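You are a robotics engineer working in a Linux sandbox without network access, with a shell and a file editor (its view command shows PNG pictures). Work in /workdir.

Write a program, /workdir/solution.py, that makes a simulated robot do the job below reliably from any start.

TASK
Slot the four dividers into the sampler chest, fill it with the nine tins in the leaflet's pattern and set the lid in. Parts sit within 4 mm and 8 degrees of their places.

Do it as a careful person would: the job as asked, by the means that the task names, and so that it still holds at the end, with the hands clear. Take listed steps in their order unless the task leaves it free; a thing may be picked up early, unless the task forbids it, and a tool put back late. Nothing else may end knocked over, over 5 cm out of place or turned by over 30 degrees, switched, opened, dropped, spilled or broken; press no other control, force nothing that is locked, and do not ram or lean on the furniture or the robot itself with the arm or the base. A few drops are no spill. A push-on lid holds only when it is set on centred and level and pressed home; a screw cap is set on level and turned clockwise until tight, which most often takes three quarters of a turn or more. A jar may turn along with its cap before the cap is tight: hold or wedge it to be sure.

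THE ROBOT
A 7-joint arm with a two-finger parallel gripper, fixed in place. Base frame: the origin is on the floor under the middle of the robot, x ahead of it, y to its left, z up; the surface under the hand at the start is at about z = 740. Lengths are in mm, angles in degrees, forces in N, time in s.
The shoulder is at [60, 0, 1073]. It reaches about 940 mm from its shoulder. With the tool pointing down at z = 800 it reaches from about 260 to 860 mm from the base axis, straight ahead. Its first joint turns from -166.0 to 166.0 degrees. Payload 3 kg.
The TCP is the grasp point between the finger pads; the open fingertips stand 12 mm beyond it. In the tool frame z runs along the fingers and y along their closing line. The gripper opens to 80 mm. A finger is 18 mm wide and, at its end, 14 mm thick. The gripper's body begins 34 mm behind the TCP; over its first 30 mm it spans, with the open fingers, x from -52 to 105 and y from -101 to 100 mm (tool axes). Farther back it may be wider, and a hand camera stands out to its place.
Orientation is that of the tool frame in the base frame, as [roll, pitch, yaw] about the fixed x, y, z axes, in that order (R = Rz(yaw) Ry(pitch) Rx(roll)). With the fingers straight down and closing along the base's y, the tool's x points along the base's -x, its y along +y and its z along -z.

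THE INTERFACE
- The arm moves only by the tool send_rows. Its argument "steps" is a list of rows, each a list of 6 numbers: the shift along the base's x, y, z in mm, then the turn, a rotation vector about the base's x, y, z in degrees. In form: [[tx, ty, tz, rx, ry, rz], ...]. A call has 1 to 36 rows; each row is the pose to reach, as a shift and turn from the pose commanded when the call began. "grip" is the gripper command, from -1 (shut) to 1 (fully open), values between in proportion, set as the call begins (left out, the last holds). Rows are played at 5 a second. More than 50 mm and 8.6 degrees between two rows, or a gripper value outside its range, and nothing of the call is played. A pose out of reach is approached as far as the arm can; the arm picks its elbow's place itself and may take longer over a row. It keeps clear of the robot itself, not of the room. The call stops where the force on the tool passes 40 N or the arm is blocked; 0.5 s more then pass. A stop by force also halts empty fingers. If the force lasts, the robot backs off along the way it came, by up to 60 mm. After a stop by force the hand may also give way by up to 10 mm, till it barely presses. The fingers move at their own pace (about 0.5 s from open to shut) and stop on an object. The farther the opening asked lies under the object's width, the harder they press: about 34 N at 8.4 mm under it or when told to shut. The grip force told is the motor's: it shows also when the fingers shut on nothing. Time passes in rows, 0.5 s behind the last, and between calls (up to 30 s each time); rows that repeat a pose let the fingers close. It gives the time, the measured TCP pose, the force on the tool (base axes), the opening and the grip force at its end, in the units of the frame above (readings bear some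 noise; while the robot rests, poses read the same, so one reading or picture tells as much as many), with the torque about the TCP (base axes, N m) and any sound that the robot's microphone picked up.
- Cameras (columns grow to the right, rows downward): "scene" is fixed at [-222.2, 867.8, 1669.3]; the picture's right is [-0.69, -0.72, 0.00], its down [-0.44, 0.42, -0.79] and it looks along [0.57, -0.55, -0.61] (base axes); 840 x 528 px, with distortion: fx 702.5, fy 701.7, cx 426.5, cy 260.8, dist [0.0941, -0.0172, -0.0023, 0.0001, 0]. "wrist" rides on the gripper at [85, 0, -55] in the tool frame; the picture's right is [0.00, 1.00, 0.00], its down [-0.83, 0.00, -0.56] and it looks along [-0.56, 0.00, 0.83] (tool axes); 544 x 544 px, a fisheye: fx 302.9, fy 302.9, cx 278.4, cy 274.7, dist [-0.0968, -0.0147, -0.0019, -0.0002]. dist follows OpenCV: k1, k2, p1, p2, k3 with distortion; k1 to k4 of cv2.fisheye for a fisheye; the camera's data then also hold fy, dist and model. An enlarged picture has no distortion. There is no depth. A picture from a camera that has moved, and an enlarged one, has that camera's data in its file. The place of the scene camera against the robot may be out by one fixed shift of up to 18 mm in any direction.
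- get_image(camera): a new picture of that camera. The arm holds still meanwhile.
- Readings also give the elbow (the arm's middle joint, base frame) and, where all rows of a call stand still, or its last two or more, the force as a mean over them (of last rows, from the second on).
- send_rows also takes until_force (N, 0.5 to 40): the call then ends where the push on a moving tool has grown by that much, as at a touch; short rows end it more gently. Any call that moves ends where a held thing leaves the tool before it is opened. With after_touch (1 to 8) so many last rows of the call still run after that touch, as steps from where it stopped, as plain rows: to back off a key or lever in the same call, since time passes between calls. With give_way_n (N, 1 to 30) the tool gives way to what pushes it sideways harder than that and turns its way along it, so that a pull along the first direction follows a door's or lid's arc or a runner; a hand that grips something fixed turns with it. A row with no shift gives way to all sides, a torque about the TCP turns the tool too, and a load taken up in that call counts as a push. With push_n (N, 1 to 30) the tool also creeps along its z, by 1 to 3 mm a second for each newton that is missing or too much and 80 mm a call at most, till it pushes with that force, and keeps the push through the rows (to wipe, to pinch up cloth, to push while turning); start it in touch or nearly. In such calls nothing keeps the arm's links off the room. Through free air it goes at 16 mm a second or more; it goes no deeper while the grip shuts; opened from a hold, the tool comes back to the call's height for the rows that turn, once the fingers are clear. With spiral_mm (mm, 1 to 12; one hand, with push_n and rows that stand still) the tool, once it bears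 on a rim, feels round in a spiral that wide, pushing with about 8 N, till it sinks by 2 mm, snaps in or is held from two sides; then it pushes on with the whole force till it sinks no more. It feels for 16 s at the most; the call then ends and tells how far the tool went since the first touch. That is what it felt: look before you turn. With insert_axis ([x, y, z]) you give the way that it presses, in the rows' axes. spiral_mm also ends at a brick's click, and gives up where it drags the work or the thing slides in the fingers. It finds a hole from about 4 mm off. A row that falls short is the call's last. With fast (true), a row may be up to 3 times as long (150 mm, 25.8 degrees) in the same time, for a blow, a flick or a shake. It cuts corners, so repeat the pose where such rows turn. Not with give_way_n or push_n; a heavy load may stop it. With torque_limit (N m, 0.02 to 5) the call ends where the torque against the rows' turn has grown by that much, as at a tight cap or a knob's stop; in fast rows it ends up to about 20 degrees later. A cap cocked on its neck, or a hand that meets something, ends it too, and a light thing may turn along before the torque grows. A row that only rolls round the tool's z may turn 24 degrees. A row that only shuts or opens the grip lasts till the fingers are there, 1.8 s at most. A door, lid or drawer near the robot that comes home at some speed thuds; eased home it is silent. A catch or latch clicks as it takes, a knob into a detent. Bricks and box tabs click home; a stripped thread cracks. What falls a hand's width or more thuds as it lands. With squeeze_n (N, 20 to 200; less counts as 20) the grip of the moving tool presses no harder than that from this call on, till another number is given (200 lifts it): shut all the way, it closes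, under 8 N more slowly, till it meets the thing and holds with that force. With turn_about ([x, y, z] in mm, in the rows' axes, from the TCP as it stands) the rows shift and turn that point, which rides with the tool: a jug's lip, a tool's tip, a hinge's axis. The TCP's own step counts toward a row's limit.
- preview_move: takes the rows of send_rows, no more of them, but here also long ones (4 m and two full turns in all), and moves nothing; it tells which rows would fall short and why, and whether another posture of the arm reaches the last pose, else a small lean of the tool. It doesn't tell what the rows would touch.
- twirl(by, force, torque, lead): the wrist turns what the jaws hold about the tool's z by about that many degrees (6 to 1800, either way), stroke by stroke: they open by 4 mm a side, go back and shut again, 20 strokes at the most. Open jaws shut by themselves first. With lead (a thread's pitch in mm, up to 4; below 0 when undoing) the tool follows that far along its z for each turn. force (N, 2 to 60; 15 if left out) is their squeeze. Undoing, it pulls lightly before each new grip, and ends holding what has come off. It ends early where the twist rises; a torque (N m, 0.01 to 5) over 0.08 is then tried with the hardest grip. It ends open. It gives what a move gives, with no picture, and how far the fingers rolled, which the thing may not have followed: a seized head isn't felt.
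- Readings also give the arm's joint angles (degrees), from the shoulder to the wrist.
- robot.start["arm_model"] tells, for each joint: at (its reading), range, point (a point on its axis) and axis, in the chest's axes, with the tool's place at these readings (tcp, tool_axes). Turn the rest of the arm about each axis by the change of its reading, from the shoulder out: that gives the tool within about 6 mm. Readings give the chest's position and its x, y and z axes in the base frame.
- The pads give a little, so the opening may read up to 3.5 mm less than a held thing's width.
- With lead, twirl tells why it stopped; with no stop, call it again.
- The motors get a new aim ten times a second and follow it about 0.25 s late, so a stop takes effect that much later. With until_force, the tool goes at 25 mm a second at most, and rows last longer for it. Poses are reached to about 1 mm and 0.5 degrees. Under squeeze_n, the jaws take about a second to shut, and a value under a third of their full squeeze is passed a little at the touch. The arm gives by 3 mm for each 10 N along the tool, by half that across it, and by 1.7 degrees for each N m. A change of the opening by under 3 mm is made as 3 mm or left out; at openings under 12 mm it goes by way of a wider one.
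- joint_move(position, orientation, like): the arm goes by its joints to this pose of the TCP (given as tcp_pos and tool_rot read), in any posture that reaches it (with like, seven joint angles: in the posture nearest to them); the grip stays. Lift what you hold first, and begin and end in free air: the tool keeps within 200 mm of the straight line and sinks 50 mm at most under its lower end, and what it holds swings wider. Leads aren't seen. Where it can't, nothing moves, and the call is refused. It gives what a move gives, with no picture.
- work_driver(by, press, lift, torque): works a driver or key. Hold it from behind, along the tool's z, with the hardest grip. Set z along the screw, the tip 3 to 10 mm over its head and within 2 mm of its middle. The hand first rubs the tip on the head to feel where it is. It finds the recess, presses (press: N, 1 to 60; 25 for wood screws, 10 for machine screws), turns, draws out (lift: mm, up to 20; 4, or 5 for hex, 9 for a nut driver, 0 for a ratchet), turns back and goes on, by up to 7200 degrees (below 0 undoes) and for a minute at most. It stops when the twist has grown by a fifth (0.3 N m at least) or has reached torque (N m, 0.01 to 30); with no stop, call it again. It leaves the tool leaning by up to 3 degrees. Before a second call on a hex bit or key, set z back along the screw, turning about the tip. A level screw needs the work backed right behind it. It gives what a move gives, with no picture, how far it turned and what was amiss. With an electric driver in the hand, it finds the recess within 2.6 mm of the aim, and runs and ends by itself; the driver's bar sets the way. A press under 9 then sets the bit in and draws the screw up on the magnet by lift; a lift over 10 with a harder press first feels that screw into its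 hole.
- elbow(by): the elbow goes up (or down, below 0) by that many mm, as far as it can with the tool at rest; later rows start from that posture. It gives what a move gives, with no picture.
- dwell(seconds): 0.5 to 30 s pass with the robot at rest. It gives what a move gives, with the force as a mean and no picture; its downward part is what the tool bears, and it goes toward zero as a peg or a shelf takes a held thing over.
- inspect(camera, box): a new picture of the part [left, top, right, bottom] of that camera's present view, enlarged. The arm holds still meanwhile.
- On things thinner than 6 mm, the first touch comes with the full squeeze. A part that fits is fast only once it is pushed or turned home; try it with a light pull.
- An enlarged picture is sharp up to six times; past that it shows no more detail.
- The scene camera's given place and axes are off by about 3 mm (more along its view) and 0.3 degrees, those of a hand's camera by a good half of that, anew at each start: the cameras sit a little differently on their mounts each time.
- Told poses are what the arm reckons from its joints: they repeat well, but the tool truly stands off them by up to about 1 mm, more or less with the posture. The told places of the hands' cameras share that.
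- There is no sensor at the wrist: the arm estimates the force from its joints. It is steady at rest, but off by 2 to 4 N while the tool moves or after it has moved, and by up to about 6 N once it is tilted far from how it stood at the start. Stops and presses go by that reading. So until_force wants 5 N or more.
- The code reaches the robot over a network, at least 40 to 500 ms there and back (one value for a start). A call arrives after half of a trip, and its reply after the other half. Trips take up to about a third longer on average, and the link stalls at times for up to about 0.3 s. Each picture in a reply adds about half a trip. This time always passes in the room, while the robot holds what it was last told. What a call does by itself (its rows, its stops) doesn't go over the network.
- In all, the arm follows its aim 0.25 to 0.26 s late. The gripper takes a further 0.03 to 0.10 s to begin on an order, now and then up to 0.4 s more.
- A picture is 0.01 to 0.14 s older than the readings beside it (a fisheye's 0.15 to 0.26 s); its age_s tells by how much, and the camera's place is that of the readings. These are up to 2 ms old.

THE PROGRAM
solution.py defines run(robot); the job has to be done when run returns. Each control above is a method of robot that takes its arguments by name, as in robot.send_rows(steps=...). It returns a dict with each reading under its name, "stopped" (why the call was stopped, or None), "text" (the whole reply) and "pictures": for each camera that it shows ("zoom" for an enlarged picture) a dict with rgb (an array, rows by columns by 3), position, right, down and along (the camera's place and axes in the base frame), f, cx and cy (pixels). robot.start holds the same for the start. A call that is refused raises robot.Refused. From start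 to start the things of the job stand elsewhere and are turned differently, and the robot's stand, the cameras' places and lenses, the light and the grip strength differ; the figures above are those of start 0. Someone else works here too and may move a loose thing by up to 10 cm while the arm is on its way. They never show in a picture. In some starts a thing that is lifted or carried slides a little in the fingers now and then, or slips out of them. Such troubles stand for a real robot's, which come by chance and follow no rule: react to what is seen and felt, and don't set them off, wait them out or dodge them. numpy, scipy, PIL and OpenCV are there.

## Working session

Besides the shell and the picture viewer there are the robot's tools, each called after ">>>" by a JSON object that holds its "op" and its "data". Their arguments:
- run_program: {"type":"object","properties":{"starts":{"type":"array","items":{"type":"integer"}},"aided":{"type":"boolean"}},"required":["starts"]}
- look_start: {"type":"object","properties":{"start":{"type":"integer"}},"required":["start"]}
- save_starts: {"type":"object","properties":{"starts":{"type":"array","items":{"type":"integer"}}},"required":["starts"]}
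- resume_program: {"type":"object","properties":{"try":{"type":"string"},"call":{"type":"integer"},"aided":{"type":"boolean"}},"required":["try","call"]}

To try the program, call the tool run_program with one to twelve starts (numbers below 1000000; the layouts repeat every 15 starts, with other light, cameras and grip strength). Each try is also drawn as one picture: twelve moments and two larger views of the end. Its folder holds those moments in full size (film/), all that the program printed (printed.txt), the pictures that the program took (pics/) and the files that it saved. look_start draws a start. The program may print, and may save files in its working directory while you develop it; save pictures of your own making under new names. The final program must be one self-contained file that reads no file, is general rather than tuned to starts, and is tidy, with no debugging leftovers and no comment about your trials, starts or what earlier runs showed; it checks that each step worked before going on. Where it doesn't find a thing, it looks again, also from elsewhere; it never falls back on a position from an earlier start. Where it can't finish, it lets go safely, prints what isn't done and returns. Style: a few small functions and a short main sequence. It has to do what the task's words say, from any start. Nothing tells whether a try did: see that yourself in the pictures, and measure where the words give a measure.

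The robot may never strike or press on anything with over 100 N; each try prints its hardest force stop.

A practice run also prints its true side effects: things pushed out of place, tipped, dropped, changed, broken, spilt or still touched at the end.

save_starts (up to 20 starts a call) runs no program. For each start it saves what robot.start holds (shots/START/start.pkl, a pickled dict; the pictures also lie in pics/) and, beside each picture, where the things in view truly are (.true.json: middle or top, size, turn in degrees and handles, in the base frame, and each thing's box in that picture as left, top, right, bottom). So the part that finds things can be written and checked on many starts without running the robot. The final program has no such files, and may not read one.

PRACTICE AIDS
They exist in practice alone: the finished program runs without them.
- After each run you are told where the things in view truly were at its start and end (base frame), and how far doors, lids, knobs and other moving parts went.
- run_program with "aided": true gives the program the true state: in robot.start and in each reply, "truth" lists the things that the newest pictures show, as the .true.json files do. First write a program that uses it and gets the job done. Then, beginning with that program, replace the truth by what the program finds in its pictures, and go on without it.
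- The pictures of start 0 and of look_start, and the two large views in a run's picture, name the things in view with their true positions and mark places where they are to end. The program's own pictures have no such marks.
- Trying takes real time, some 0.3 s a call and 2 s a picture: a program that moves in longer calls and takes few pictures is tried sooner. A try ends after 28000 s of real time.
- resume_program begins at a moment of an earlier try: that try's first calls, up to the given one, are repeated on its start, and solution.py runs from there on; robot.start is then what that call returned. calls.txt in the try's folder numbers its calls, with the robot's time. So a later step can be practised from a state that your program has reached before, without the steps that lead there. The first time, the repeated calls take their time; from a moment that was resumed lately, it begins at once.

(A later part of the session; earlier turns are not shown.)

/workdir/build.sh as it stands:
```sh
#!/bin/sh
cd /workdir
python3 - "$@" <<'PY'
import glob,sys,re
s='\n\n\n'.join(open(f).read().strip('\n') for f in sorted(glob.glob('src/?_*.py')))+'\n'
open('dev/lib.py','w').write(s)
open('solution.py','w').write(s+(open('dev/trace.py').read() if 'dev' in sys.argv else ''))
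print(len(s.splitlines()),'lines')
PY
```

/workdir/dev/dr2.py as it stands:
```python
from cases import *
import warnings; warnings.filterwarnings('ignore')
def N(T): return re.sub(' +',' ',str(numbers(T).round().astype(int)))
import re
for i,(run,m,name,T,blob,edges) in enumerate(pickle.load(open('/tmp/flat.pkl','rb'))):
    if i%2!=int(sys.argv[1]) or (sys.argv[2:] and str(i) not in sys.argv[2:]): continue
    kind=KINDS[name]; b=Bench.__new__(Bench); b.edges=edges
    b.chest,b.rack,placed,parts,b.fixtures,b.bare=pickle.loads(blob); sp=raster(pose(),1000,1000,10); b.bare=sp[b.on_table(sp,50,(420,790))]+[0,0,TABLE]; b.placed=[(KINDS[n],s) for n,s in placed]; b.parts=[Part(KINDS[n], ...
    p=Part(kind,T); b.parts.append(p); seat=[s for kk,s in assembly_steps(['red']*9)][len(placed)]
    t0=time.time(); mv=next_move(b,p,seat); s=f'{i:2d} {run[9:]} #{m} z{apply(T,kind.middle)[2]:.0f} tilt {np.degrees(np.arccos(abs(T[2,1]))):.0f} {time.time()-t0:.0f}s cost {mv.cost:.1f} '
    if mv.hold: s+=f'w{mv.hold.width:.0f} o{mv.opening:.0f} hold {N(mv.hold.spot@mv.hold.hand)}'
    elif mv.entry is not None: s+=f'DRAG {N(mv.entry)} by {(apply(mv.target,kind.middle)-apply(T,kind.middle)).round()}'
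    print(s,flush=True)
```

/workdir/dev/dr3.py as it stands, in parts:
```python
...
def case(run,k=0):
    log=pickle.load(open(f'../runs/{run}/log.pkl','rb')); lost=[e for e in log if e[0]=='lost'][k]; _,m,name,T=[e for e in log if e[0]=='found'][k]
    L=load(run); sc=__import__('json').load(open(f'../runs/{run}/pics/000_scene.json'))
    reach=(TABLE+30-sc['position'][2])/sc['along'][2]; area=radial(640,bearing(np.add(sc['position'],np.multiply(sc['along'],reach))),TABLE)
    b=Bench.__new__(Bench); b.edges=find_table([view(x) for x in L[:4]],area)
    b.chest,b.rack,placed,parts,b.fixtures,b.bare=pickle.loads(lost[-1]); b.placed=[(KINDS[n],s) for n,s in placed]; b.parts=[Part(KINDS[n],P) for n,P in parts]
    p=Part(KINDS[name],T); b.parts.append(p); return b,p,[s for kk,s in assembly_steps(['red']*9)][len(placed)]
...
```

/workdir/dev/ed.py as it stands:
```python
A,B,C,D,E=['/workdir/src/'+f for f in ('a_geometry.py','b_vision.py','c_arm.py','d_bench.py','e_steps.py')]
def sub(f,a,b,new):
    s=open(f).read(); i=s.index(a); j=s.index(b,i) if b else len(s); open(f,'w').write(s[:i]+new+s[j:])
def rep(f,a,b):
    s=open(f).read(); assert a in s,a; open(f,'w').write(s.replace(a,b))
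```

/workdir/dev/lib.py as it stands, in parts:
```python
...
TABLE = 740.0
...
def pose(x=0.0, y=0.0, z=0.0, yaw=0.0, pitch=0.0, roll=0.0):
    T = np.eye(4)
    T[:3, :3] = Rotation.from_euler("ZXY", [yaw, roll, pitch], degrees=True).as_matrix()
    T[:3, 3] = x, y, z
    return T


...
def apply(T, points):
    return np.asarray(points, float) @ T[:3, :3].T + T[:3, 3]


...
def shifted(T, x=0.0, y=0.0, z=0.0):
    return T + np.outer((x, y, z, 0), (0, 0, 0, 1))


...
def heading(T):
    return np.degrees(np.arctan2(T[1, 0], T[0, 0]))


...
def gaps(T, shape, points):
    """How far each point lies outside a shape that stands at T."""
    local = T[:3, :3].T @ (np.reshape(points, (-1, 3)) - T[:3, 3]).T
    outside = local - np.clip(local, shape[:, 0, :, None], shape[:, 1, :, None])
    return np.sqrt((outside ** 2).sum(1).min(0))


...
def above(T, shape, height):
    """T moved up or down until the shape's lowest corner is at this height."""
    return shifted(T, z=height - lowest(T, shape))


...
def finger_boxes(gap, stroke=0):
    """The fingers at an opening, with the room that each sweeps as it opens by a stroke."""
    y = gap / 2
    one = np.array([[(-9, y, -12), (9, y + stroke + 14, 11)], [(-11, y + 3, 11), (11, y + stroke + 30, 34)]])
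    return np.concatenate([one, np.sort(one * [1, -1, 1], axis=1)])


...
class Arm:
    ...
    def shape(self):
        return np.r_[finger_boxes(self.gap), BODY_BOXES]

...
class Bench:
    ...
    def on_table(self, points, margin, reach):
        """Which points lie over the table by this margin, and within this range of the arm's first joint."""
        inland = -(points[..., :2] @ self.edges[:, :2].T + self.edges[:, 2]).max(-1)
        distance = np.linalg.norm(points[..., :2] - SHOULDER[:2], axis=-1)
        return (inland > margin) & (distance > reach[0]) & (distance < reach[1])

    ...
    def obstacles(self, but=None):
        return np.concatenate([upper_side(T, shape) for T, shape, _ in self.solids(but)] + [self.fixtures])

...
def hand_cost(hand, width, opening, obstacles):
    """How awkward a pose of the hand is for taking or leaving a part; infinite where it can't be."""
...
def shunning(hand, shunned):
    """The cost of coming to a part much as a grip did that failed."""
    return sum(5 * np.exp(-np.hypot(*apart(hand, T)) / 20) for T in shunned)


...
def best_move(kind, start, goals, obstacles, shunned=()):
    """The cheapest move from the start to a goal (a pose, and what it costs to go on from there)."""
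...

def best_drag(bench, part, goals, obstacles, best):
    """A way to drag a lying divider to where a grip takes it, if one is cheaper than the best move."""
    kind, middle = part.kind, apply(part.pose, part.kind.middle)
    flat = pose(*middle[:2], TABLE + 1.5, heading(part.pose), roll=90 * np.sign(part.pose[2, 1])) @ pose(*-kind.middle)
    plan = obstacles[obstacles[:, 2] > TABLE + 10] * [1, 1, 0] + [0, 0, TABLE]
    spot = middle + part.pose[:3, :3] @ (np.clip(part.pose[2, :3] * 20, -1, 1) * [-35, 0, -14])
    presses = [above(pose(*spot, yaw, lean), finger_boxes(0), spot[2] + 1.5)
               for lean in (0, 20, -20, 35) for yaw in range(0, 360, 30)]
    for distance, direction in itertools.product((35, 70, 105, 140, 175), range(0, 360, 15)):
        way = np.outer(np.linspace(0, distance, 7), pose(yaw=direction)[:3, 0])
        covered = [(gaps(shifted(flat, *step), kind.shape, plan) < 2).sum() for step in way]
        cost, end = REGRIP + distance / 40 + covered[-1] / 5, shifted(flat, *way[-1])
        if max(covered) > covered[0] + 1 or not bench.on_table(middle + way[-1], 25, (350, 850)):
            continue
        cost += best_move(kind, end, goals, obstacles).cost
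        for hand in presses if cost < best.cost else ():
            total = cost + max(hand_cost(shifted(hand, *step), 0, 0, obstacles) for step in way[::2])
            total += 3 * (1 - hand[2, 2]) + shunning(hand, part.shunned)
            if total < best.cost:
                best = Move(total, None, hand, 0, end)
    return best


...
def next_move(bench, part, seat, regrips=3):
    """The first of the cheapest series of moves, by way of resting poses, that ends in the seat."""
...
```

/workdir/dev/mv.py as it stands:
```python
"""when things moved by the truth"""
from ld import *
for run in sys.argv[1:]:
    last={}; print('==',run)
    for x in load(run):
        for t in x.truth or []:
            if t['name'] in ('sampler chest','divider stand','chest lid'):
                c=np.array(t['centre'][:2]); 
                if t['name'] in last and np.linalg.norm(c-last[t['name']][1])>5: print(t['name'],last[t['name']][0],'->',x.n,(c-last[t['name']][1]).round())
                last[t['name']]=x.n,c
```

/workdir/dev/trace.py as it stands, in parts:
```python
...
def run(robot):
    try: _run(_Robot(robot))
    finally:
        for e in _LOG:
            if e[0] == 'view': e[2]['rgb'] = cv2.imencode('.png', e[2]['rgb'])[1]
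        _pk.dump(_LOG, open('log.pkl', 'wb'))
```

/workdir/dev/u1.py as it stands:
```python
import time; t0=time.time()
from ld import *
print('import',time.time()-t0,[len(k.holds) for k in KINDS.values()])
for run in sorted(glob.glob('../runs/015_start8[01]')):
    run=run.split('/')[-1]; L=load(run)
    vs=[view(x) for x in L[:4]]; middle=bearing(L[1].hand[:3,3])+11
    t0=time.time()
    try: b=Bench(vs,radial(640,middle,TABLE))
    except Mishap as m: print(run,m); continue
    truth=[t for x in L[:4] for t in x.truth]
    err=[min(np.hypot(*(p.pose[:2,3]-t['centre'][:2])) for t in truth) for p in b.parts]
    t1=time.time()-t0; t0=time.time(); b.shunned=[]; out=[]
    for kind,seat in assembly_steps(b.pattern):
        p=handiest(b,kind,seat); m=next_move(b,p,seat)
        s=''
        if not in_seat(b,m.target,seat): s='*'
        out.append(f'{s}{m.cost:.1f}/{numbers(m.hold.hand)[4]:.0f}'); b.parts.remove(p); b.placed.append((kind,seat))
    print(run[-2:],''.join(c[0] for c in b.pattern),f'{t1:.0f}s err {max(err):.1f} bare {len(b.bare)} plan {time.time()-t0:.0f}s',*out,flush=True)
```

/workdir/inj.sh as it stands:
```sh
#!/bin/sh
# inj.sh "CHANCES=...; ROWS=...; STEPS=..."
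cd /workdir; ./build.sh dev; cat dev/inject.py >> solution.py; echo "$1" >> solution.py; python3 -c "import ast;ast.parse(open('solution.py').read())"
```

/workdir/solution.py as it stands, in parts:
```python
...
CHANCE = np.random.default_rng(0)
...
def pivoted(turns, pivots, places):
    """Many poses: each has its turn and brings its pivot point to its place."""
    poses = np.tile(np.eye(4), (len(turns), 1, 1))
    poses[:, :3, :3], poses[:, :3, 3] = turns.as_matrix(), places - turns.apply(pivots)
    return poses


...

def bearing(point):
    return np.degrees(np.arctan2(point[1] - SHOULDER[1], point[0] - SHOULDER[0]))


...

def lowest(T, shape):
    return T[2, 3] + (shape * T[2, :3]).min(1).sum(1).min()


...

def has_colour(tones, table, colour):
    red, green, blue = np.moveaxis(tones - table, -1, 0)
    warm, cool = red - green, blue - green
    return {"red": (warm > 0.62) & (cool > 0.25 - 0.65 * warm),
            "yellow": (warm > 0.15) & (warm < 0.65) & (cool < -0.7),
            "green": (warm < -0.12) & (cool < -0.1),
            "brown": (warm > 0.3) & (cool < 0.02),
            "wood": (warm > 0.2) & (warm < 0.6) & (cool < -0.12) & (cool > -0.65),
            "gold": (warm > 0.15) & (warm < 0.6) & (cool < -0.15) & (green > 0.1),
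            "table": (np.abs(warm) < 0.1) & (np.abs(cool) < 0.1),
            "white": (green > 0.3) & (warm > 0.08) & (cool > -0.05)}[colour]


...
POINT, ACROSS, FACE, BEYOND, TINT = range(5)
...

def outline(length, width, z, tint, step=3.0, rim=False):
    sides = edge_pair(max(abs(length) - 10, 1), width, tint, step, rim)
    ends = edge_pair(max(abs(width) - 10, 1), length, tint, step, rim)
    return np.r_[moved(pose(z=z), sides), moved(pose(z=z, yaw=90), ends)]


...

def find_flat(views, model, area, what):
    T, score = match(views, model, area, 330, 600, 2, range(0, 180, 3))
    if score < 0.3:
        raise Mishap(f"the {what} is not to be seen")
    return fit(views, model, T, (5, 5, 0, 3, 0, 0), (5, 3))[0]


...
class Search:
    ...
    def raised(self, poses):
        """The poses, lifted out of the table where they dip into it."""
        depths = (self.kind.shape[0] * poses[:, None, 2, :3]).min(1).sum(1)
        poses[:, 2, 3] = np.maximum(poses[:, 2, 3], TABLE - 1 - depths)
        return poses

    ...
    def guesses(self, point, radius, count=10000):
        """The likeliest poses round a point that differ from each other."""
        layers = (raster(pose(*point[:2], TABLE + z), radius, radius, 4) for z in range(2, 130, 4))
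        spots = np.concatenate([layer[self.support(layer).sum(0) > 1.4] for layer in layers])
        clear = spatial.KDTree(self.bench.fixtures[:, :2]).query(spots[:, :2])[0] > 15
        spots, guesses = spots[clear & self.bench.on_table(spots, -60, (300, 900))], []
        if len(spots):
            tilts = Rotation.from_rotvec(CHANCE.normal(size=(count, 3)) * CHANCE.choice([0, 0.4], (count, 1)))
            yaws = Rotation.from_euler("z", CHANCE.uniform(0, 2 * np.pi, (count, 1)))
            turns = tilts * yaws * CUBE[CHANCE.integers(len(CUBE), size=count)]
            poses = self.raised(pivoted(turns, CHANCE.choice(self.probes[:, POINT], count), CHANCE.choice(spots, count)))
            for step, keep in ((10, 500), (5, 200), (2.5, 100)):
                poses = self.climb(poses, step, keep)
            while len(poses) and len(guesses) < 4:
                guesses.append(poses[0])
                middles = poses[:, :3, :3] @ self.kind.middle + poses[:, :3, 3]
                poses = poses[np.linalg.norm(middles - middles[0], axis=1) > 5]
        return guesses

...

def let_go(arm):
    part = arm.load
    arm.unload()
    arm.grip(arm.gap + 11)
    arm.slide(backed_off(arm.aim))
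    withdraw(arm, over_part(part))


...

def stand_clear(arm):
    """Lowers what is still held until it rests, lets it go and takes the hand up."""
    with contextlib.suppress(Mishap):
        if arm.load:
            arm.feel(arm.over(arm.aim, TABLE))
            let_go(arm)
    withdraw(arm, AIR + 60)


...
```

```bash
cd /workdir/dev; cat > dr5.py <<'EOF'
from dr3 import *
b,p,seat=case(sys.argv[1]); kind=p.kind; ob=b.obstacles(but=p); middle=apply(p.pose,kind.middle)
flat = pose(*middle[:2], TABLE + 1.5, heading(p.pose), roll=90 * np.sign(p.pose[2, 1])) @ pose(*-kind.middle)
plan = ob[ob[:, 2] > TABLE + 10] * [1, 1, 0] + [0, 0, TABLE]
got={}
bd=lib.best_drag
def spy(bench,part,goals,obstacles,best): got['g']=goals; return best
lib.best_drag=spy; lib.next_move(b,p,seat)
near_=ob[np.linalg.norm(ob[:,:2]-middle[:2],axis=1)<400]
P={dx:[(r,h) for r in (0,10,-10) for lean in (0,20,-20,35) for yaw in range(0,360,15) for sp in [apply(p.pose,kind.middle+[dx,0,0])] for h in [above(pose(*sp,yaw,lean,r),finger_boxes(0),sp[2]+1.5)] if hand_cost(h,0,0,near_)<np.inf] for dx in (-50,-35,0,35,50)}
for distance, direction in itertools.product((35, 70, 105, 140, 175), range(0, 360, 15)):
    way = np.outer(np.linspace(0, distance, 7), pose(yaw=direction)[:3, 0])
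    covered = [(gaps(shifted(flat, *step), kind.shape, plan) < 2).sum() for step in way]
    if max(covered) > covered[0] + 1 or not b.on_table(middle + way[-1], 25, (350, 850)): continue
    c=best_move(kind,shifted(flat,*way[-1]),got['g'],ob).cost
    if c<np.inf: print(distance,direction,round(c),{dx:sorted({r for r,h in hs if max(hand_cost(shifted(h,*s),0,0,near_) for s in way[::2])<np.inf}) for dx,hs in P.items()})
EOF
python3 dr5.py 022_start126 > /tmp/1 & python3 dr5.py 022_start148 | head -20; wait; echo 126; head -20 /tmp/1
```

```text
70 60 46 {-50: [10], -35: [-10, 10], 0: [], 35: [], 50: []}
105 60 42 {-50: [10], -35: [-10, 10], 0: [], 35: [], 50: []}
140 60 42 {-50: [10], -35: [-10, 10], 0: [], 35: [], 50: []}
175 60 42 {-50: [10], -35: [-10, 10], 0: [], 35: [], 50: []}
126
```

```bash
cd /workdir; PYTHONPATH=dev python3 - <<'EOF'
from ed import *
rep(E,'''    spot = middle + part.pose[:3, :3] @ (np.clip(part.pose[2, :3] * 20, -1, 1) * [-35, 0, -14])
    presses = [above(pose(*spot, yaw, lean), finger_boxes(0), spot[2] + 1.5)
               for lean in (0, 20, -20, 35) for yaw in range(0, 360, 30)]
''','''    presses = best_presses(part, obstacles)
''')
rep(E,'''        for hand in presses if cost < best.cost else ():
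            total = cost + max(hand_cost(shifted(hand, *step), 0, 0, obstacles) for step in way[::2])
            total += 3 * (1 - hand[2, 2]) + shunning(hand, part.shunned)
''','''        for extra, hand in presses if cost < best.cost else ():
            total = cost + extra + max(hand_cost(shifted(hand, *step), 0, 0, obstacles) for step in way[::2])
''')
rep(E,'''def best_drag(''','''def best_presses(part, obstacles):
    """The easiest poses of the shut hand on the low side of a lying divider, each with its cost."""
    low, presses = part.kind.middle + np.clip(part.pose[2, :3] * 20, -1, 1) * [-35, 0, -14], []
    for shift, *turn in itertools.product((0, -32, 32), range(0, 360, 15), (0, 20, -20, 35), (0, 10, -10)):
        spot = apply(part.pose, low + [shift, 0, 0])
        hand = above(pose(*spot, *turn), finger_boxes(0), spot[2] + 1.5)
        cost = abs(shift) / 16 + abs(turn[2]) / 10 + 3 * (1 - hand[2, 2]) + shunning(hand, part.shunned)
        presses.append((cost + hand_cost(hand, 0, 0, obstacles), hand))
    return sorted(presses, key=lambda press: press[0])[:48]


def best_drag(''')
EOF
./build.sh; cd dev; (python3 dr2.py 0 > /tmp/0; python3 dr3.py 022_start148 | tail -1 >> /tmp/0) & python3 dr2.py 1 > /tmp/1; wait; sort -n /tmp/0 /tmp/1
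```

```text
1362 lines
Still running in the background as job /tmp/bash_jobs.1000/5538d4ca7e5c (pid 10670).
```

```bash
sort -n /tmp/0 /tmp/1; ps aux | grep dr[23] | head
```

```text
 0 76 #63 z764 tilt 0 26s cost 36.4 w52 o70 hold [76 4 26 38 0 90]
 1 76 #143 z755 tilt 32 17s cost inf 
 2 76 #186 z742 tilt 0 14s cost 59.2 w52 o70 hold [ 56 12 26 -30 0 -90]
 3 76 #212 z742 tilt nan 30s cost 48.9 DRAG [701 139 755 15 0 0] by [ 25. -25.  -0.]
 4 76 #238 z800 tilt 43 5s cost 24.1 w3 o36 hold [-81 0 26 180 45 0]
 5 76 #260 z807 tilt 9 20s cost 55.8 w52 o70 hold [ 0 11 26 168 0 90]
 6 76 #288 z795 tilt 38 6s cost 25.8 w52 o70 hold [-81 0 26 112 0 -90]
 7 76 #341 z763 tilt 54 1s cost 9.5 w3 o36 hold [ 0 0 52 0 0 0]
 8 76 #388 z755 tilt 24 29s cost 59.4 DRAG [335 670 764 120 20 0] by [ 25. -25. -14.]
 9 76 #411 z747 tilt 0 21s cost 52.9 w52 o70 hold [ 0 9 26 0 0 -90]
10 76 #437 z742 tilt 0 31s cost 35.5 w52 o70 hold [ -63 12 26 -142 0 90]
11 76 #576 z783 tilt 35 23s cost 32.8 w52 o78 hold [74 0 26 45 0 90]
12 76 #598 z808 tilt 16 6s cost 23.3 w52 o70 hold [-66 0 26 112 0 -90]
13 77 #43 z742 tilt nan 22s cost 58.7 DRAG [ 165 710 755 -135 0 0] by [ 0. 35. -0.]
14 78 #43 z752 tilt 7 21s cost 39.3 w52 o70 hold [ 0 -9 26 0 0 90]
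15 78 #66 z752 tilt 7 22s cost 43.4 DRAG [319 585 766 150 20 10] by [ 91.  52. -11.]
16 78 #92 z742 tilt 0 11s cost 23.3 w52 o70 hold [ 56 12 26 -30 0 -90]
17 79 #43 z764 tilt 0 31s cost 57.3 DRAG [128 675 777 75 0 0] by [ 74.  74. -22.]
18 79 #194 z778 tilt 84 0s cost 2.4 w3 o21 hold [ 0 0 44 180 0 0]
19 80 #77 z742 tilt 0 30s cost 30.9 w52 o78 hold [ 0 -12 26 150 0 -90]
20 80 #103 z742 tilt 0 12s cost 27.2 w52 o70 hold [ 63 -12 26 38 0 90]
21 81 #121 z747 tilt 0 18s cost 43.6 w52 o70 hold [47 -9 26 0 0 90]
22 81 #147 z742 tilt 0 28s cost 39.6 DRAG [ 244 -688 757 75 20 0] by [ 52. -91.  -0.]
23 102 #94 z742 tilt 0 21s cost 66.9 DRAG [320 569 757 120 20 0] by [-18.  30.  -0.]
24 102 #142 z742 tilt 0 25s cost 36.1 w52 o70 hold [ 63 12 26 -30 0 -90]
25 103 #43 z742 tilt 0 21s cost 39.4 DRAG [120 643 757 60 20 0] by [68. 18. -0.]
26 103 #87 z742 tilt 0 22s cost 37.8 DRAG [160 631 757 75 20 0] by [ 9. 34. -0.]
27 103 #113 z742 tilt 0 9s cost 23.0 w52 o70 hold [ 56 -12 26 30 0 90]
28 103 #199 z758 tilt 13 25s cost 55.7 DRAG [ 55 545 766 45 20 0] by [ 99.  99. -16.]
29 103 #222 z754 tilt 10 24s cost 45.0 w52 o70 hold [ -63 11 26 -168 0 90]
30 103 #373 z757 tilt 12 14s cost 42.4 w52 o70 hold [ 47 -11 26 12 0 90]
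31 104 #103 z764 tilt 0 34s cost 63.7 w52 o70 hold [ 0 -9 26 -180 0 -90]
32 106 #43 z747 tilt 0 19s cost inf 
33 106 #69 z800 tilt 43 9s cost 27.7 w3 o36 hold [89 0 26 0 45 0]
34 106 #91 z789 tilt 32 11s cost 24.4 w3 o36 hold [-76 0 47 180 38 0]
35 106 #113 z742 tilt 0 16s cost inf 
36 107 #87 z742 tilt 0 20s cost 59.5 w52 o70 hold [ 56 -11 26 168 0 -90]
37 113 #330 z806 tilt 89 0s cost 2.5 w3 o21 hold [ 0 0 44 180 0 0]
38 107 #43 z742 tilt 0 20s cost 50.5 w52 o70 hold [76 -9 26 0 0 90]
39 107 #69 z742 tilt 0 23s cost 30.8 w52 o70 hold [ 56 -12 26 38 0 90]
40 107 #177 z742 tilt 0 22s cost 51.9 w52 o70 hold [ 56 -9 26 -180 0 -90]
41 107 #203 z742 tilt 0 24s cost 32.2 w52 o70 hold [ -56 12 26 -142 0 90]
42 107 #245 z794 tilt 38 1s cost 15.4 w3 o36 hold [-76 0 47 180 45 0]
43 107 #313 z787 tilt 32 5s cost 24.1 w52 o70 hold [ -81 0 26 -112 0 90]
44 107 #465 z742 tilt 0 24s cost 39.7 DRAG [211 583 757 60 20 0] by [ 68. -18.  -0.]
45 107 #486 z742 tilt 0 11s cost 27.5 w52 o70 hold [-47 -12 26 142 0 -90]
46 126 #43 z747 tilt nan 17s cost 55.2 w52 o70 hold [ -56 -11 26 -168 0 -90]
47 126 #69 z742 tilt 0 30s cost 35.9 w52 o70 hold [ 56 -12 26 38 0 90]
48 126 #167 z745 tilt 9 21s cost inf 
49 126 #188 z745 tilt 6 20s cost inf 
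50 126 #209 z744 tilt 6 23s cost 61.7 DRAG [ 753 -235 756 -15 0 0] by [-35.   0.  -3.]
51 126 #230 z745 tilt 8 22s cost 39.8 DRAG [ 842 -124 759 -75 -20 0] by [-18.  30.  -4.]
52 126 #251 z744 tilt 5 22s cost 38.8 DRAG [830 -93 756 0 0 0] by [-9. 34. -3.]
53 126 #272 z745 tilt 7 25s cost 37.9 DRAG [822 -59 757 0 0 0] by [  0. -35.  -3.]
54 126 #293 z744 tilt 6 22s cost 38.4 DRAG [823 -95 756 0 0 0] by [ 0. 35. -3.]
55 126 #314 z746 tilt 9 24s cost 38.0 DRAG [822 -59 757 0 0 0] by [  0. -35.  -4.]
56 126 #335 z744 tilt 6 22s cost 38.3 DRAG [824 -96 756 0 0 0] by [-9. 34. -3.]
57 126 #356 z745 tilt 7 24s cost 38.2 DRAG [825 -56 757 0 0 0] by [-9. 34. -4.]
58 126 #377 z742 tilt 0 22s cost 28.0 w52 o70 hold [ 63 12 26 -30 0 -90]
59 128 #103 z764 tilt 0 32s cost 44.8 w52 o70 hold [ 47 -12 26 -150 0 -90]
60 129 #77 z764 tilt 0 31s cost 55.0 w52 o70 hold [47 -9 26 0 0 90]
62 77 #112 z742 tilt 0 24s cost 40.6 w52 o70 hold [ 56 12 26 -38 0 -90]
```

```bash
cd /workdir; sleep 150; tail -n 2 /tmp/0; ./inj.sh "CHANCES=dict(divider=0.4,tin=0,lid=0); ROWS=(5,12); STEPS=(0,1,2,3); OFFSET=0"
```

```text
66 77 #384 z742 tilt 0 22s cost 51.8 w52 o78 hold [ 0 -11 26 168 0 -90]
17s 61.21168979284722 [ 66 531 760 0 20 -10] [53. 91. -0.]
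1362 lines
```

>>> {"op": "run_program", "data": {"starts": [148,149,150,152], "aided": true}}

```text
start 148: the program ran to its end; ended at 459 s after 211 calls; force stops 0; side effects: none; picture: runs/023_start148/film.png
truly, at the start (base frame, mm): sampler chest middle [220.0, 410.0, 776.0], turned -118.0 degrees; long divider middle [2.0, 655.0, 774.0], turned -45.0 degrees; short divider middle [-54.0, 599.0, 774.0], turned -45.0 degrees; long divider middle [31.0, 684.0, 774.0], turned -45.0 degrees; short divider middle [-26.0, 627.0, 774.0], turned -45.0 degrees; sampler tin middle [663.0, 294.0, 769.0], turned -33.0 degrees; sampler tin middle [24.0, 497.0, 769.0], turned 47.0 degrees; sampler tin middle [293.0, 573.0, 769.0], turned -108.0 degrees; sampler tin middle [460.0, 136.0, 769.0], turned 89.0 degrees; sampler tin middle [551.0, 431.0, 769.0], turned 140.0 degrees; sampler tin middle [369.0, 265.0, 769.0], turned -129.0 degrees; sampler tin middle [591.0, 214.0, 769.0], turned 178.0 degrees; sampler tin middle [432.0, 338.0, 769.0], turned 176.0 degrees; sampler tin middle [438.0, 476.0, 769.0], turned -64.0 degrees; chest lid middle [79.0, 806.0, 755.0], turned 133.0 degrees; leaflet middle [432.0, 752.0, 873.0], turned -49.0 degrees
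truly, at the end (base frame, mm): sampler chest middle [222.0, 412.0, 776.0], turned -119.0 degrees; long divider middle [242.0, 401.0, 771.0], turned -119.0 degrees; short divider middle [235.0, 438.0, 771.0], turned -29.0 degrees; long divider middle [201.0, 424.0, 771.0], turned -119.0 degrees; short divider middle [208.0, 388.0, 771.0], turned -29.0 degrees; sampler tin middle [663.0, 294.0, 769.0], turned -33.0 degrees; sampler tin middle [24.0, 497.0, 769.0], turned 47.0 degrees; sampler tin middle [293.0, 573.0, 769.0], turned -108.0 degrees; sampler tin middle [460.0, 136.0, 769.0], turned 89.0 degrees; sampler tin middle [551.0, 431.0, 769.0], turned 140.0 degrees; sampler tin middle [369.0, 265.0, 769.0], turned -129.0 degrees; sampler tin middle [591.0, 214.0, 769.0], turned 178.0 degrees; sampler tin middle [432.0, 338.0, 769.0], turned 176.0 degrees; sampler tin middle [438.0, 476.0, 769.0], turned -64.0 degrees; chest lid middle [79.0, 806.0, 755.0], turned 133.0 degrees; divider stand middle [-12.0, 640.0, 751.0], turned -45.0 degrees
short divider: it left the fingers
short divider: it left the fingers
The chest is assembled.

start 149: the program ran to its end; ended at 714 s after 278 calls; force stops 0; side effects: none; picture: runs/023_start149/film.png
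truly, at the start (base frame, mm): sampler chest middle [446.0, 602.0, 776.0], turned 129.0 degrees; long divider middle [106.0, 685.0, 774.0], turned -31.0 degrees; short divider middle [65.0, 616.0, 774.0], turned -31.0 degrees; long divider middle [127.0, 719.0, 774.0], turned -31.0 degrees; short divider middle [85.0, 650.0, 774.0], turned -31.0 degrees; sampler tin middle [413.0, 434.0, 769.0], turned 162.0 degrees; sampler tin middle [454.0, 247.0, 769.0], turned 31.0 degrees; sampler tin middle [673.0, 332.0, 769.0], turned 28.0 degrees; sampler tin middle [601.0, 101.0, 769.0], turned -21.0 degrees; sampler tin middle [615.0, 513.0, 769.0], turned 166.0 degrees; sampler tin middle [767.0, 257.0, 769.0], turned 20.0 degrees; sampler tin middle [289.0, 548.0, 769.0], turned -67.0 degrees; sampler tin middle [558.0, 261.0, 769.0], turned -113.0 degrees; sampler tin middle [513.0, 145.0, 769.0], turned -82.0 degrees; chest lid middle [273.0, 782.0, 755.0], turned 129.0 degrees
truly, at the end (base frame, mm): sampler chest middle [436.0, 626.0, 776.0], turned 126.0 degrees; long divider middle [417.0, 612.0, 771.0], turned -54.0 degrees; short divider middle [453.0, 603.0, 771.0], turned -144.0 degrees; long divider middle [455.0, 639.0, 771.0], turned 126.0 degrees; short divider middle [420.0, 649.0, 771.0], turned -144.0 degrees; sampler tin middle [413.0, 434.0, 769.0], turned 162.0 degrees; sampler tin middle [454.0, 247.0, 769.0], turned 31.0 degrees; sampler tin middle [673.0, 332.0, 769.0], turned 28.0 degrees; sampler tin middle [601.0, 101.0, 769.0], turned -21.0 degrees; sampler tin middle [615.0, 513.0, 769.0], turned 166.0 degrees; sampler tin middle [767.0, 257.0, 769.0], turned 20.0 degrees; sampler tin middle [289.0, 548.0, 769.0], turned -67.0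 degrees; sampler tin middle [558.0, 261.0, 769.0], turned -113.0 degrees; sampler tin middle [513.0, 145.0, 769.0], turned -82.0 degrees; chest lid middle [273.0, 783.0, 755.0], turned 129.0 degrees; leaflet middle [592.0, 800.0, 873.0], turned -45.0 degrees
long divider: it left the fingers
long divider: it left the fingers
short divider: it left the fingers
short divider: it catches on its way in
The chest is assembled.

start 150: the program ran to its end; ended at 796 s after 371 calls; force stops 0; side effects: none; picture: runs/023_start150/film.png
truly, at the start (base frame, mm): sampler chest middle [590.0, 199.0, 776.0], turned -82.0 degrees; long divider middle [538.0, 430.0, 774.0], turned -92.0 degrees; short divider middle [458.0, 433.0, 774.0], turned -92.0 degrees; long divider middle [578.0, 429.0, 774.0], turned -92.0 degrees; short divider middle [498.0, 432.0, 774.0], turned -92.0 degrees; sampler tin middle [768.0, 95.0, 769.0], turned -6.0 degrees; sampler tin middle [451.0, -35.0, 769.0], turned 129.0 degrees; sampler tin middle [575.0, -282.0, 769.0], turned -25.0 degrees; sampler tin middle [581.0, -113.0, 769.0], turned -23.0 degrees; sampler tin middle [657.0, -43.0, 769.0], turned -166.0 degrees; sampler tin middle [552.0, -199.0, 769.0], turned -74.0 degrees; sampler tin middle [688.0, -269.0, 769.0], turned -114.0 degrees; sampler tin middle [565.0, 37.0, 769.0], turned -142.0 degrees; sampler tin middle [749.0, -122.0, 769.0], turned -150.0 degrees; chest lid middle [725.0, 471.0, 755.0], turned -47.0 degrees; divider stand middle [518.0, 431.0, 751.0], turned -92.0 degrees
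truly, at the end (base frame, mm): sampler chest middle [590.0, 199.0, 776.0], turned -82.0 degrees; long divider middle [536.0, 430.0, 774.0], turned -92.0 degrees; short divider middle [458.0, 433.0, 774.0], turned -92.0 degrees; long divider middle [571.0, 223.0, 784.0], turned 139.0 degrees; short divider middle [498.0, 432.0, 774.0], turned -92.0 degrees; sampler tin middle [768.0, 95.0, 769.0], turned -6.0 degrees; sampler tin middle [451.0, -35.0, 769.0], turned 129.0 degrees; sampler tin middle [575.0, -282.0, 769.0], turned -25.0 degrees; sampler tin middle [581.0, -113.0, 769.0], turned -23.0 degrees; sampler tin middle [657.0, -43.0, 769.0], turned -166.0 degrees; sampler tin middle [552.0, -199.0, 769.0], turned -74.0 degrees; sampler tin middle [688.0, -269.0, 769.0], turned -114.0 degrees; sampler tin middle [565.0, 37.0, 769.0], turned -142.0 degrees; sampler tin middle [749.0, -122.0, 769.0], turned -150.0 degrees; chest lid middle [725.0, 471.0, 755.0], turned -47.0 degrees
long divider: it left the fingers
long divider: it left the fingers
long divider: it is not to be found
long divider: it is not to be found
long divider: the arm has no free way
long divider: the arm has no free way
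long divider: the arm has no free way
long divider: the arm has no free way
long divider: it is not to be found
long divider: the arm has no free way
long divider: the arm has no free way
long divider: the arm has no free way
long divider: the arm has no free way
long divider: the arm has no free way
Stopped: the long divider could not be put in. Not put in: long divider, long divider, short divider, short divider

start 152: the program ran to its end; ended at 562 s after 220 calls; force stops 0; side effects: none; picture: runs/023_start152/film.png
truly, at the start (base frame, mm): sampler chest middle [408.0, 613.0, 776.0], turned -171.0 degrees; long divider middle [81.0, 659.0, 774.0], turned -43.0 degrees; short divider middle [27.0, 600.0, 774.0], turned -43.0 degrees; long divider middle [108.0, 688.0, 774.0], turned -43.0 degrees; short divider middle [54.0, 630.0, 774.0], turned -43.0 degrees; sampler tin middle [453.0, 274.0, 769.0], turned 6.0 degrees; sampler tin middle [266.0, 474.0, 769.0], turned -119.0 degrees; sampler tin middle [455.0, 412.0, 769.0], turned 171.0 degrees; sampler tin middle [672.0, 217.0, 769.0], turned 176.0 degrees; sampler tin middle [360.0, 255.0, 769.0], turned -116.0 degrees; sampler tin middle [550.0, 164.0, 769.0], turned -176.0 degrees; sampler tin middle [582.0, 317.0, 769.0], turned -61.0 degrees; sampler tin middle [567.0, 467.0, 769.0], turned -40.0 degrees; sampler tin middle [316.0, 356.0, 769.0], turned -139.0 degrees; chest lid middle [262.0, 826.0, 755.0], turned 132.0 degrees
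truly, at the end (base frame, mm): sampler chest middle [366.0, 600.0, 776.0], turned 179.0 degrees; long divider middle [366.0, 577.0, 771.0], turned 179.0 degrees; short divider middle [395.0, 600.0, 771.0], turned -91.0 degrees; long divider middle [367.0, 624.0, 771.0], turned 179.0 degrees; short divider middle [338.0, 601.0, 771.0], turned -91.0 degrees; sampler tin middle [453.0, 274.0, 769.0], turned 6.0 degrees; sampler tin middle [266.0, 474.0, 769.0], turned -119.0 degrees; sampler tin middle [455.0, 412.0, 769.0], turned 171.0 degrees; sampler tin middle [672.0, 217.0, 769.0], turned 176.0 degrees; sampler tin middle [360.0, 255.0, 769.0], turned -116.0 degrees; sampler tin middle [550.0, 164.0, 769.0], turned -176.0 degrees; sampler tin middle [582.0, 317.0, 769.0], turned -61.0 degrees; sampler tin middle [567.0, 467.0, 769.0], turned -40.0 degrees; sampler tin middle [316.0, 356.0, 769.0], turned -139.0 degrees; chest lid middle [262.0, 826.0, 755.0], turned 132.0 degrees; leaflet middle [584.0, 801.0, 873.0], turned -46.0 degrees
long divider: it left the fingers
long divider: it catches on its way in
The chest is assembled.
```

```bash
cd /workdir; ./build.sh
```

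```text
1362 lines
```

```bash
cd /workdir/dev; python3 mv.py 023_start149 023_start152; python3 ev.py 023_start152 023_start149 | cut -c1-170; cp /tmp/a.png /tmp/b.png; python3 ev.py 023_start150 -n4 | cut -c1-210 | head -22; python3 - <<'EOF'
import cv2,numpy as np
a,b=cv2.imread('/tmp/a.png'),cv2.imread('/tmp/b.png'); w=max(a.shape[1],b.shape[1])
p=lambda x:np.pad(x,((0,0),(0,w-x.shape[1]),(0,0)))
cv2.imwrite('/tmp/a.png',cv2.resize(np.vstack([p(b),p(a)]),None,fx=.7,fy=.7,interpolation=cv2.INTER_AREA))
EOF
```

```text
== 023_start149
sampler chest 95 -> 102 [-6. 13.]
sampler chest 210 -> 222 [-3.  8.]
sampler chest 228 -> 243 [-5.  3.]
== 023_start152
sampler chest 138 -> 145 [-19.  -6.]
sampler chest 147 -> 164 [-23.  -4.]
===== 023_start152
#16 install long divider [ 0 23 5 -0 0 0 ]
#33 install long divider [ 0 -23 5 -0 0 0 ]
#40 INJECT [179 664 839 -78 -0 0 ]
#43 track_chest MISHAP it left the fingers | 
#43 lower_into MISHAP it left the fingers | 
#60 FOUND long divider s0.87 l1.91 c [225. 669. 742.] tilt 90 | err [ 1.1 -2.5 -2.5] tilt 88
#60 pick cost 61 w52 open 78 hold [ 0 -10 26 168 0 -90 ] entry [225 669 752 112 12 -0 ] to [-59 753 741 45 0 -90 ]
#86 FOUND long divider s0.99 l2.22 c [-71. 777. 742.] tilt 90 | err [ 1.6 -2.4  0.5] tilt 90
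#86 pick cost 40 w52 open 70 hold [-56 -12 26 142 0 -90 ] entry [-110 735 753 -133 38 0 ] to [329 528 826 100 90 5 ]
#112 FOUND long divider s0.61 l0.41 c [326. 553. 826.] tilt 91 | err [ 0.6 -2.2  0.4] tilt 90
#112 pick cost 19 w52 open 70 hold [-78 0 26 90 0 -90 ] entry [ 334 555 904 -171 -6 0] to [497 650 826 -80 90 5 ]
#138 FOUND long divider s0.67 l0.32 c [500. 624. 827.] tilt 90 | err [ 0.1 -1.1  0.7] tilt 90
#138 pick cost 10 w3 open 36 hold [-56 0 46 180 30 0 ] entry [494 601 882 130 -56 -6] to [412 587 745 9 0 0 ]
#155 lower_into MISHAP it catches on its way in | -> [335.9, 568.4, 920.3] [-179.9, -29.9, 10.1] F [-2.6, 0.1, -2.9] gap 2.7 J [-69 48 -73] 
#185 install short divider [-28 0 5 90 0 0 ]
#202 install short divider [28 0 5 90 0 0 ]
===== 023_start149
#16 install long divider [ 0 23 5 -0 0 0 ]
#23 INJECT [264 694 842 -40 0 -0 ]
#26 track_chest MISHAP it left the fingers | 
#26 lower_into MISHAP it left the fingers | 
#43 FOUND long divider s0.86 l1.83 c [276. 721. 747.] tilt 90 | err [-0.5 -1.5  1.2] tilt 90
#43 pick cost 48 w52 open 70 hold [ 0 -10 26 168 0 -90 ] entry [276 720 757 138 12 -0 ] to [273 423 741 180 0 -90 ]
#69 FOUND long divider s0.85 l2.18 c [274. 397. 742.] tilt 90 | err [-0.6 -0.9  0.5] tilt 90
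#69 pick cost 30 w52 open 70 hold [ 0 -11 26 150 0 -90 ] entry [274 397 753 0 30 -0 ] to [456 490 826 38 90 -5 ]
#95 FOUND long divider s0.63 l0.36 c [475. 507. 826.] tilt 90 | err [-0.1 -0.4  0.3] tilt 90
#95 pick cost 14 w3 open 36 hold [-81 0 42 180 52 0 ] entry [ 481 525 907 -171 -34 6] to [463 615 745 128 0 0 ]
#113 install long divider [ 0 -23 5 -0 0 0 ]
#120 INJECT [169 687 837 -35 0 -0 ]
#123 track_chest MISHAP it left the fingers | 
#123 lower_into MISHAP it left the fingers | 
#140 FOUND long divider s0.82 l0.77 c [172. 687. 788.] tilt 0 | err [ 0.5 -0.8  0. ] tilt 0
#157 install short divider [-28 0 5 90 0 0 ]
#164 INJECT [108 654 833 -38 -0 0 ]
#167 track_chest MISHAP it left the fingers | 
#167 lower_into MISHAP it left the fingers | 
#184 FOUND short divider s0.84 l1.85 c [125. 683. 764.] tilt 90 | err [ 0.  -0.7  0.5] tilt 90
#184 pick cost 47 w52 open 70 hold [-62 -11 26 150 0 -90 ] entry [ 75 721 775 142 30 -0 ] to [453 499 811 36 90 -5 ]
#210 FOUND short divider s0.71 l0.30 c [473. 519. 811.] tilt 90 | err [-0.4 -0.3 -0.2] tilt 90
#210 pick cost 25 w3 open 36 hold [-66 0 26 180 45 0 ] entry [ 466 528 876 -174 -40 8 ] to [ 86 649 748 -30 0 0 ]
#236 lower_into MISHAP it catches on its way in | -> [428.7, 633.0, 915.7] [180.0, -0.5, -145.5] F [1.1, -0.2, -1.9] gap 3.1 J [-15 60 33] 
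#260 install short divider [28 0 5 90 0 0 ]
===== 023_start150
#16 install long divider [ 0 23 5 -0 0 0 ]
#23 INJECT [588 359 839 -89 -0 0 ]
#26 track_chest MISHAP it left the fingers | 
#26 lower_into MISHAP it left the fingers | 
#43 FOUND long divider s0.40 l1.10 c [563. 368. 786.] tilt 94 | err [ 1.5 14.1 -5.7] tilt 94
#43 pick cost 19 w52 open 70 hold [-56 3 26 -30 0 90 ] entry [558 313 800 87 -11 -3] to [576 102 826 7 90 -5 ]
#49 set_down MISHAP it left the fingers | 
#97 find_again MISHAP it is not to be found | -> [763.4, -159.4, 1162.5] [179.9, 0.0, 99.8] F [-0.3, -0.8, -0.6] gap 79.9 J [20 92 59] 
#145 find_again MISHAP it is not to be found | -> [757.7, -161.9, 1177.6] [180.0, 0.1, 99.8] F [0.8, 0.1, 0.2] gap 79.9 J [11 92 62] 
#157 UNTANGLE
#159 find_again MISHAP the arm has no free way | -> [505.4, -178.2, 1140.0] [-180.0, -0.3, 158.2] F [-0.9, 0.6, -0.4] gap 79.9 J [ 0 70 0] 
#184 UNTANGLE
#186 find_again MISHAP the arm has no free way | -> [516.2, -148.7, 1139.8] [180.0, 0.3, 162.1] F [1.1, -0.5, 1.2] gap 79.9 J [ 0 69 0] 
#198 UNTANGLE
#200 find_again MISHAP the arm has no free way | -> [480.6, -231.1, 1139.7] [179.8, 0.0, 151.1] F [-1.2, 2.2, 1.4] gap 79.9 J [ 0 70 0] 
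#225 UNTANGLE
#227 find_again MISHAP the arm has no free way | -> [520.4, -135.2, 1140.1] [-179.9, 0.0, 163.8] F [0.6, 0.2, 0.2] gap 79.9 J [ 0 70 0] 
#275 find_again MISHAP it is not to be found | -> [745.9, -170.9, 1190.3] [-180.0, 0.1, 98.7] F [1.3, -0.1, 0.4] gap 79.9 J [ 2 92 66] 
#287 UNTANGLE
#289 find_again MISHAP the arm has no free way | -> [507.1, -175.8, 1140.1] [-180.0, 0.2, 158.3] F [-0.1, 1.6, 1.1] gap 79.9 J [ 0 69 0] 
#314 UNTANGLE
```

View /tmp/a.png

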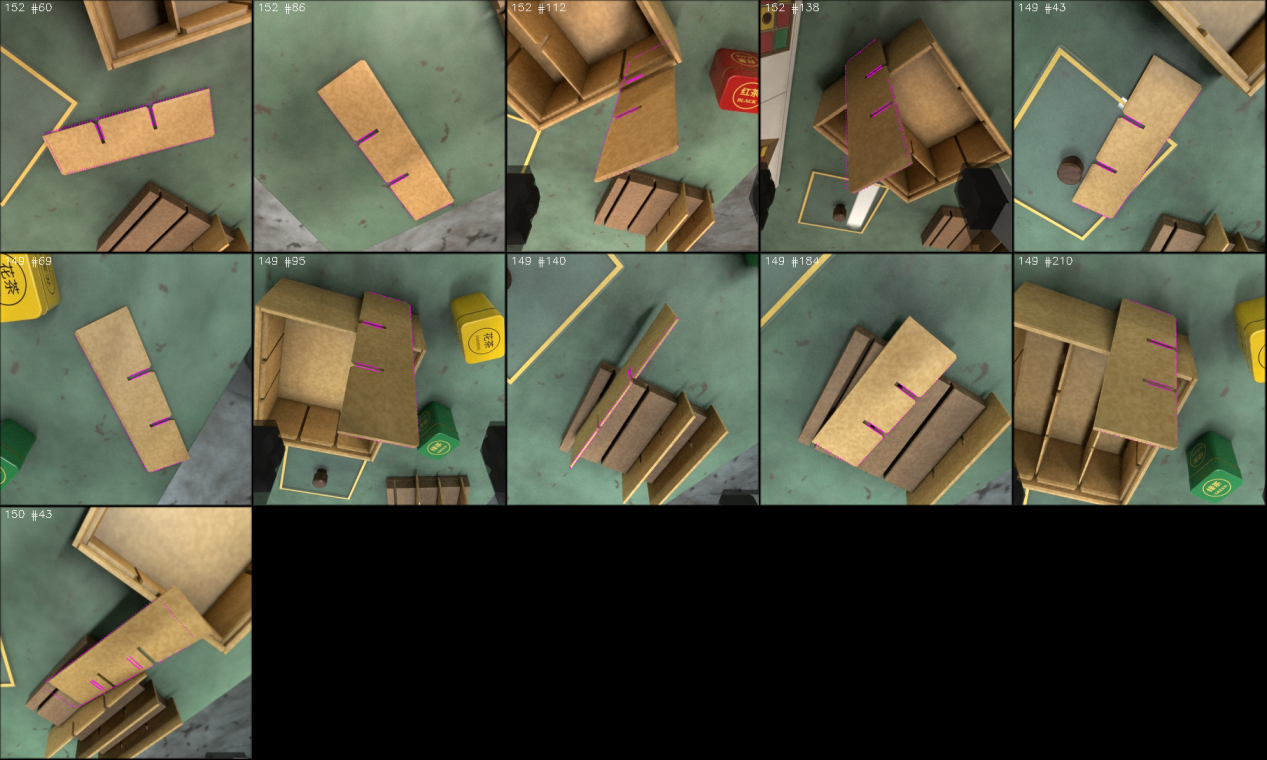

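```bash
cd /workdir; ./build.sh; python3 - <<'EOF'
import ast,re,collections
s=open('solution.py').read(); t=ast.parse(s)
names=collections.Counter(n.id for n in ast.walk(t) if isinstance(n,ast.Name) and isinstance(n.ctx,ast.Load)); names.update(n.attr for n in ast.walk(t) if isinstance(n,ast.Attribute) and isinstance(n.ctx,ast.Load))
d=[n.name for n in ast.walk(t) if isinstance(n,(ast.FunctionDef,ast.ClassDef))]+[n.id for n in ast.walk(t) if isinstance(n,ast.Name) and isinstance(n.ctx,ast.Store)]+[a.asname or a.name for n in ast.walk(t) if isinstance(n,(ast.Import,ast.ImportFrom)) for a in n.names]+[n.attr for n in ast.walk(t) if isinstance(n,ast.Attribute) and isinstance(n.ctx,ast.Store)]
print('unused',{x for x in d if not names[x]})
for f in ast.walk(t):
    if isinstance(f,ast.FunctionDef):
        used={n.id for n in ast.walk(f) if isinstance(n,ast.Name) and isinstance(n.ctx,ast.Load)}
        u=[a.arg for a in f.args.args if a.arg not in used and a.arg!='self']+[n.id for n in ast.walk(f) if isinstance(n,ast.Name) and isinstance(n.ctx,ast.Store) and n.id not in used and n.id!='_']
        if u: print('unused in',f.name,u)
print('longest',sorted(((f.end_lineno-f.lineno+1,f.name) for f in ast.walk(t) if isinstance(f,ast.FunctionDef)))[-8:])
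for i,l in enumerate(s.split('\n'),1):
    if len(l)>120: print(i,len(l),l.strip()[:80])
print('no doc',[f.name for f in t.body if isinstance(f,ast.FunctionDef) and not ast.get_docstring(f)])
print(re.findall(r'.*(?:open\(|truth|pickle|sleep|trial|debug).*',s))
EOF
```

```text
1362 lines
unused {'__init__', '__post_init__', '_', 'run'}
longest [(18, 'lower_into'), (19, 'find_again'), (20, 'find_leaflet'), (20, 'match'), (20, 'resting_poses'), (22, 'best_move'), (25, 'advance'), (30, 'fit')]
862 121 poses = self.raised(pivoted(turns, CHANCE.choice(self.probes[:, POINT], count), 
no doc ['pose', 'apply', 'shifted', 'near', 'heading', 'upright', 'bearing', 'lattice', 'lowest', 'has_colour', 'outline', 'ring', 'tin_outline', 'divider_outline', 'find_flat', 'let_go', 'in_seat', 'run']
[]
```

```bash
cd /workdir; PYTHONPATH=dev python3 - <<'EOF'
from ed import *
rep(D,'''            poses = self.raised(pivoted(turns, CHANCE.choice(self.probes[:, POINT], count), CHANCE.choice(spots, count)))
''','''            pivots = CHANCE.choice(self.probes[:, POINT], count)
            poses = self.raised(pivoted(turns, pivots, CHANCE.choice(spots, count)))
''')
rep(E,'''    stand_clear(arm)''','''    finally:
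        stand_clear(arm)''') if open(E).read().count('    stand_clear(arm)')==1 else print('check')
rep(A,'''def lowest(T, shape):
''','''def lowest(T, shape):
    """The height of a shape's lowest corner."""
''')
rep(A,'''def bearing(point):
''','''def bearing(point):
    """The direction of a point from the arm's first joint."""
''')
rep(B,'''def has_colour(tones, table, colour):
''','''def has_colour(tones, table, colour):
    """Which logarithmic RGB tones have the named colour, judged against the table's tone."""
''')
rep(B,'''def outline(length, width, z, tint, step=3.0, rim=False):
''','''def outline(length, width, z, tint, step=3.0, rim=False):
    """The four edges of a rectangle at a height, without its corners."""
''')
rep(D,'''def find_flat(views, model, area, what):
''','''def find_flat(views, model, area, what):
    """The pose of a level edge model that lies anywhere in the area."""
''')
rep(E,'''def let_go(arm):
''','''def let_go(arm):
    """Opens the fingers a little and takes the hand up off the part."""
''')
EOF
./build.sh; tail -n 18 solution.py; cd dev; python3 u1.py; cp ../solution.py keep_final1.py; md5sum ../solution.py
```

```text
1370 lines
              for colour, (column, row) in zip(pattern, CELLS)]
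    return steps + [(COVER, pose(z=CHEST_LEDGE))]


def run(robot):
    arm, steps = Arm(robot), None
    try:
        bench = survey(arm, robot.start["pictures"]["scene"])
        steps = assembly_steps(bench.pattern)
        calibrate(arm, bench)
        while steps:
            install(arm, bench, *steps[0])
            del steps[0]
        print("The chest is assembled.")
    except (Mishap, robot.Refused) as mishap:
        print(f"Stopped: {mishap}. Not put in:", ", ".join(kind.name for kind, _ in steps or []) or "all parts")
    finally:
        stand_clear(arm)
import 0.8611171245574951 [1592, 1596, 2448, 2448, 2448, 220]
80 yrgryrgry 4s err 5.0 bare 3231 plan 1s 2.2/0 2.2/0 2.3/0 1.9/0 1.4/0 1.2/0 0.9/0 1.2/0 0.8/0 1.1/0 2.2/12 1.6/0 1.5/0 1.6/12
81 yrgryrgry 4s err 3.1 bare 2338 plan 2s 2.3/0 2.3/0 2.4/0 2.1/0 1.1/0 1.1/0 1.2/0 0.9/0 1.2/0 1.1/0 1.3/0 1.4/0 10.5/-22 3.1/30
f35a088702fe005a059da465d8619a62  ../solution.py
```

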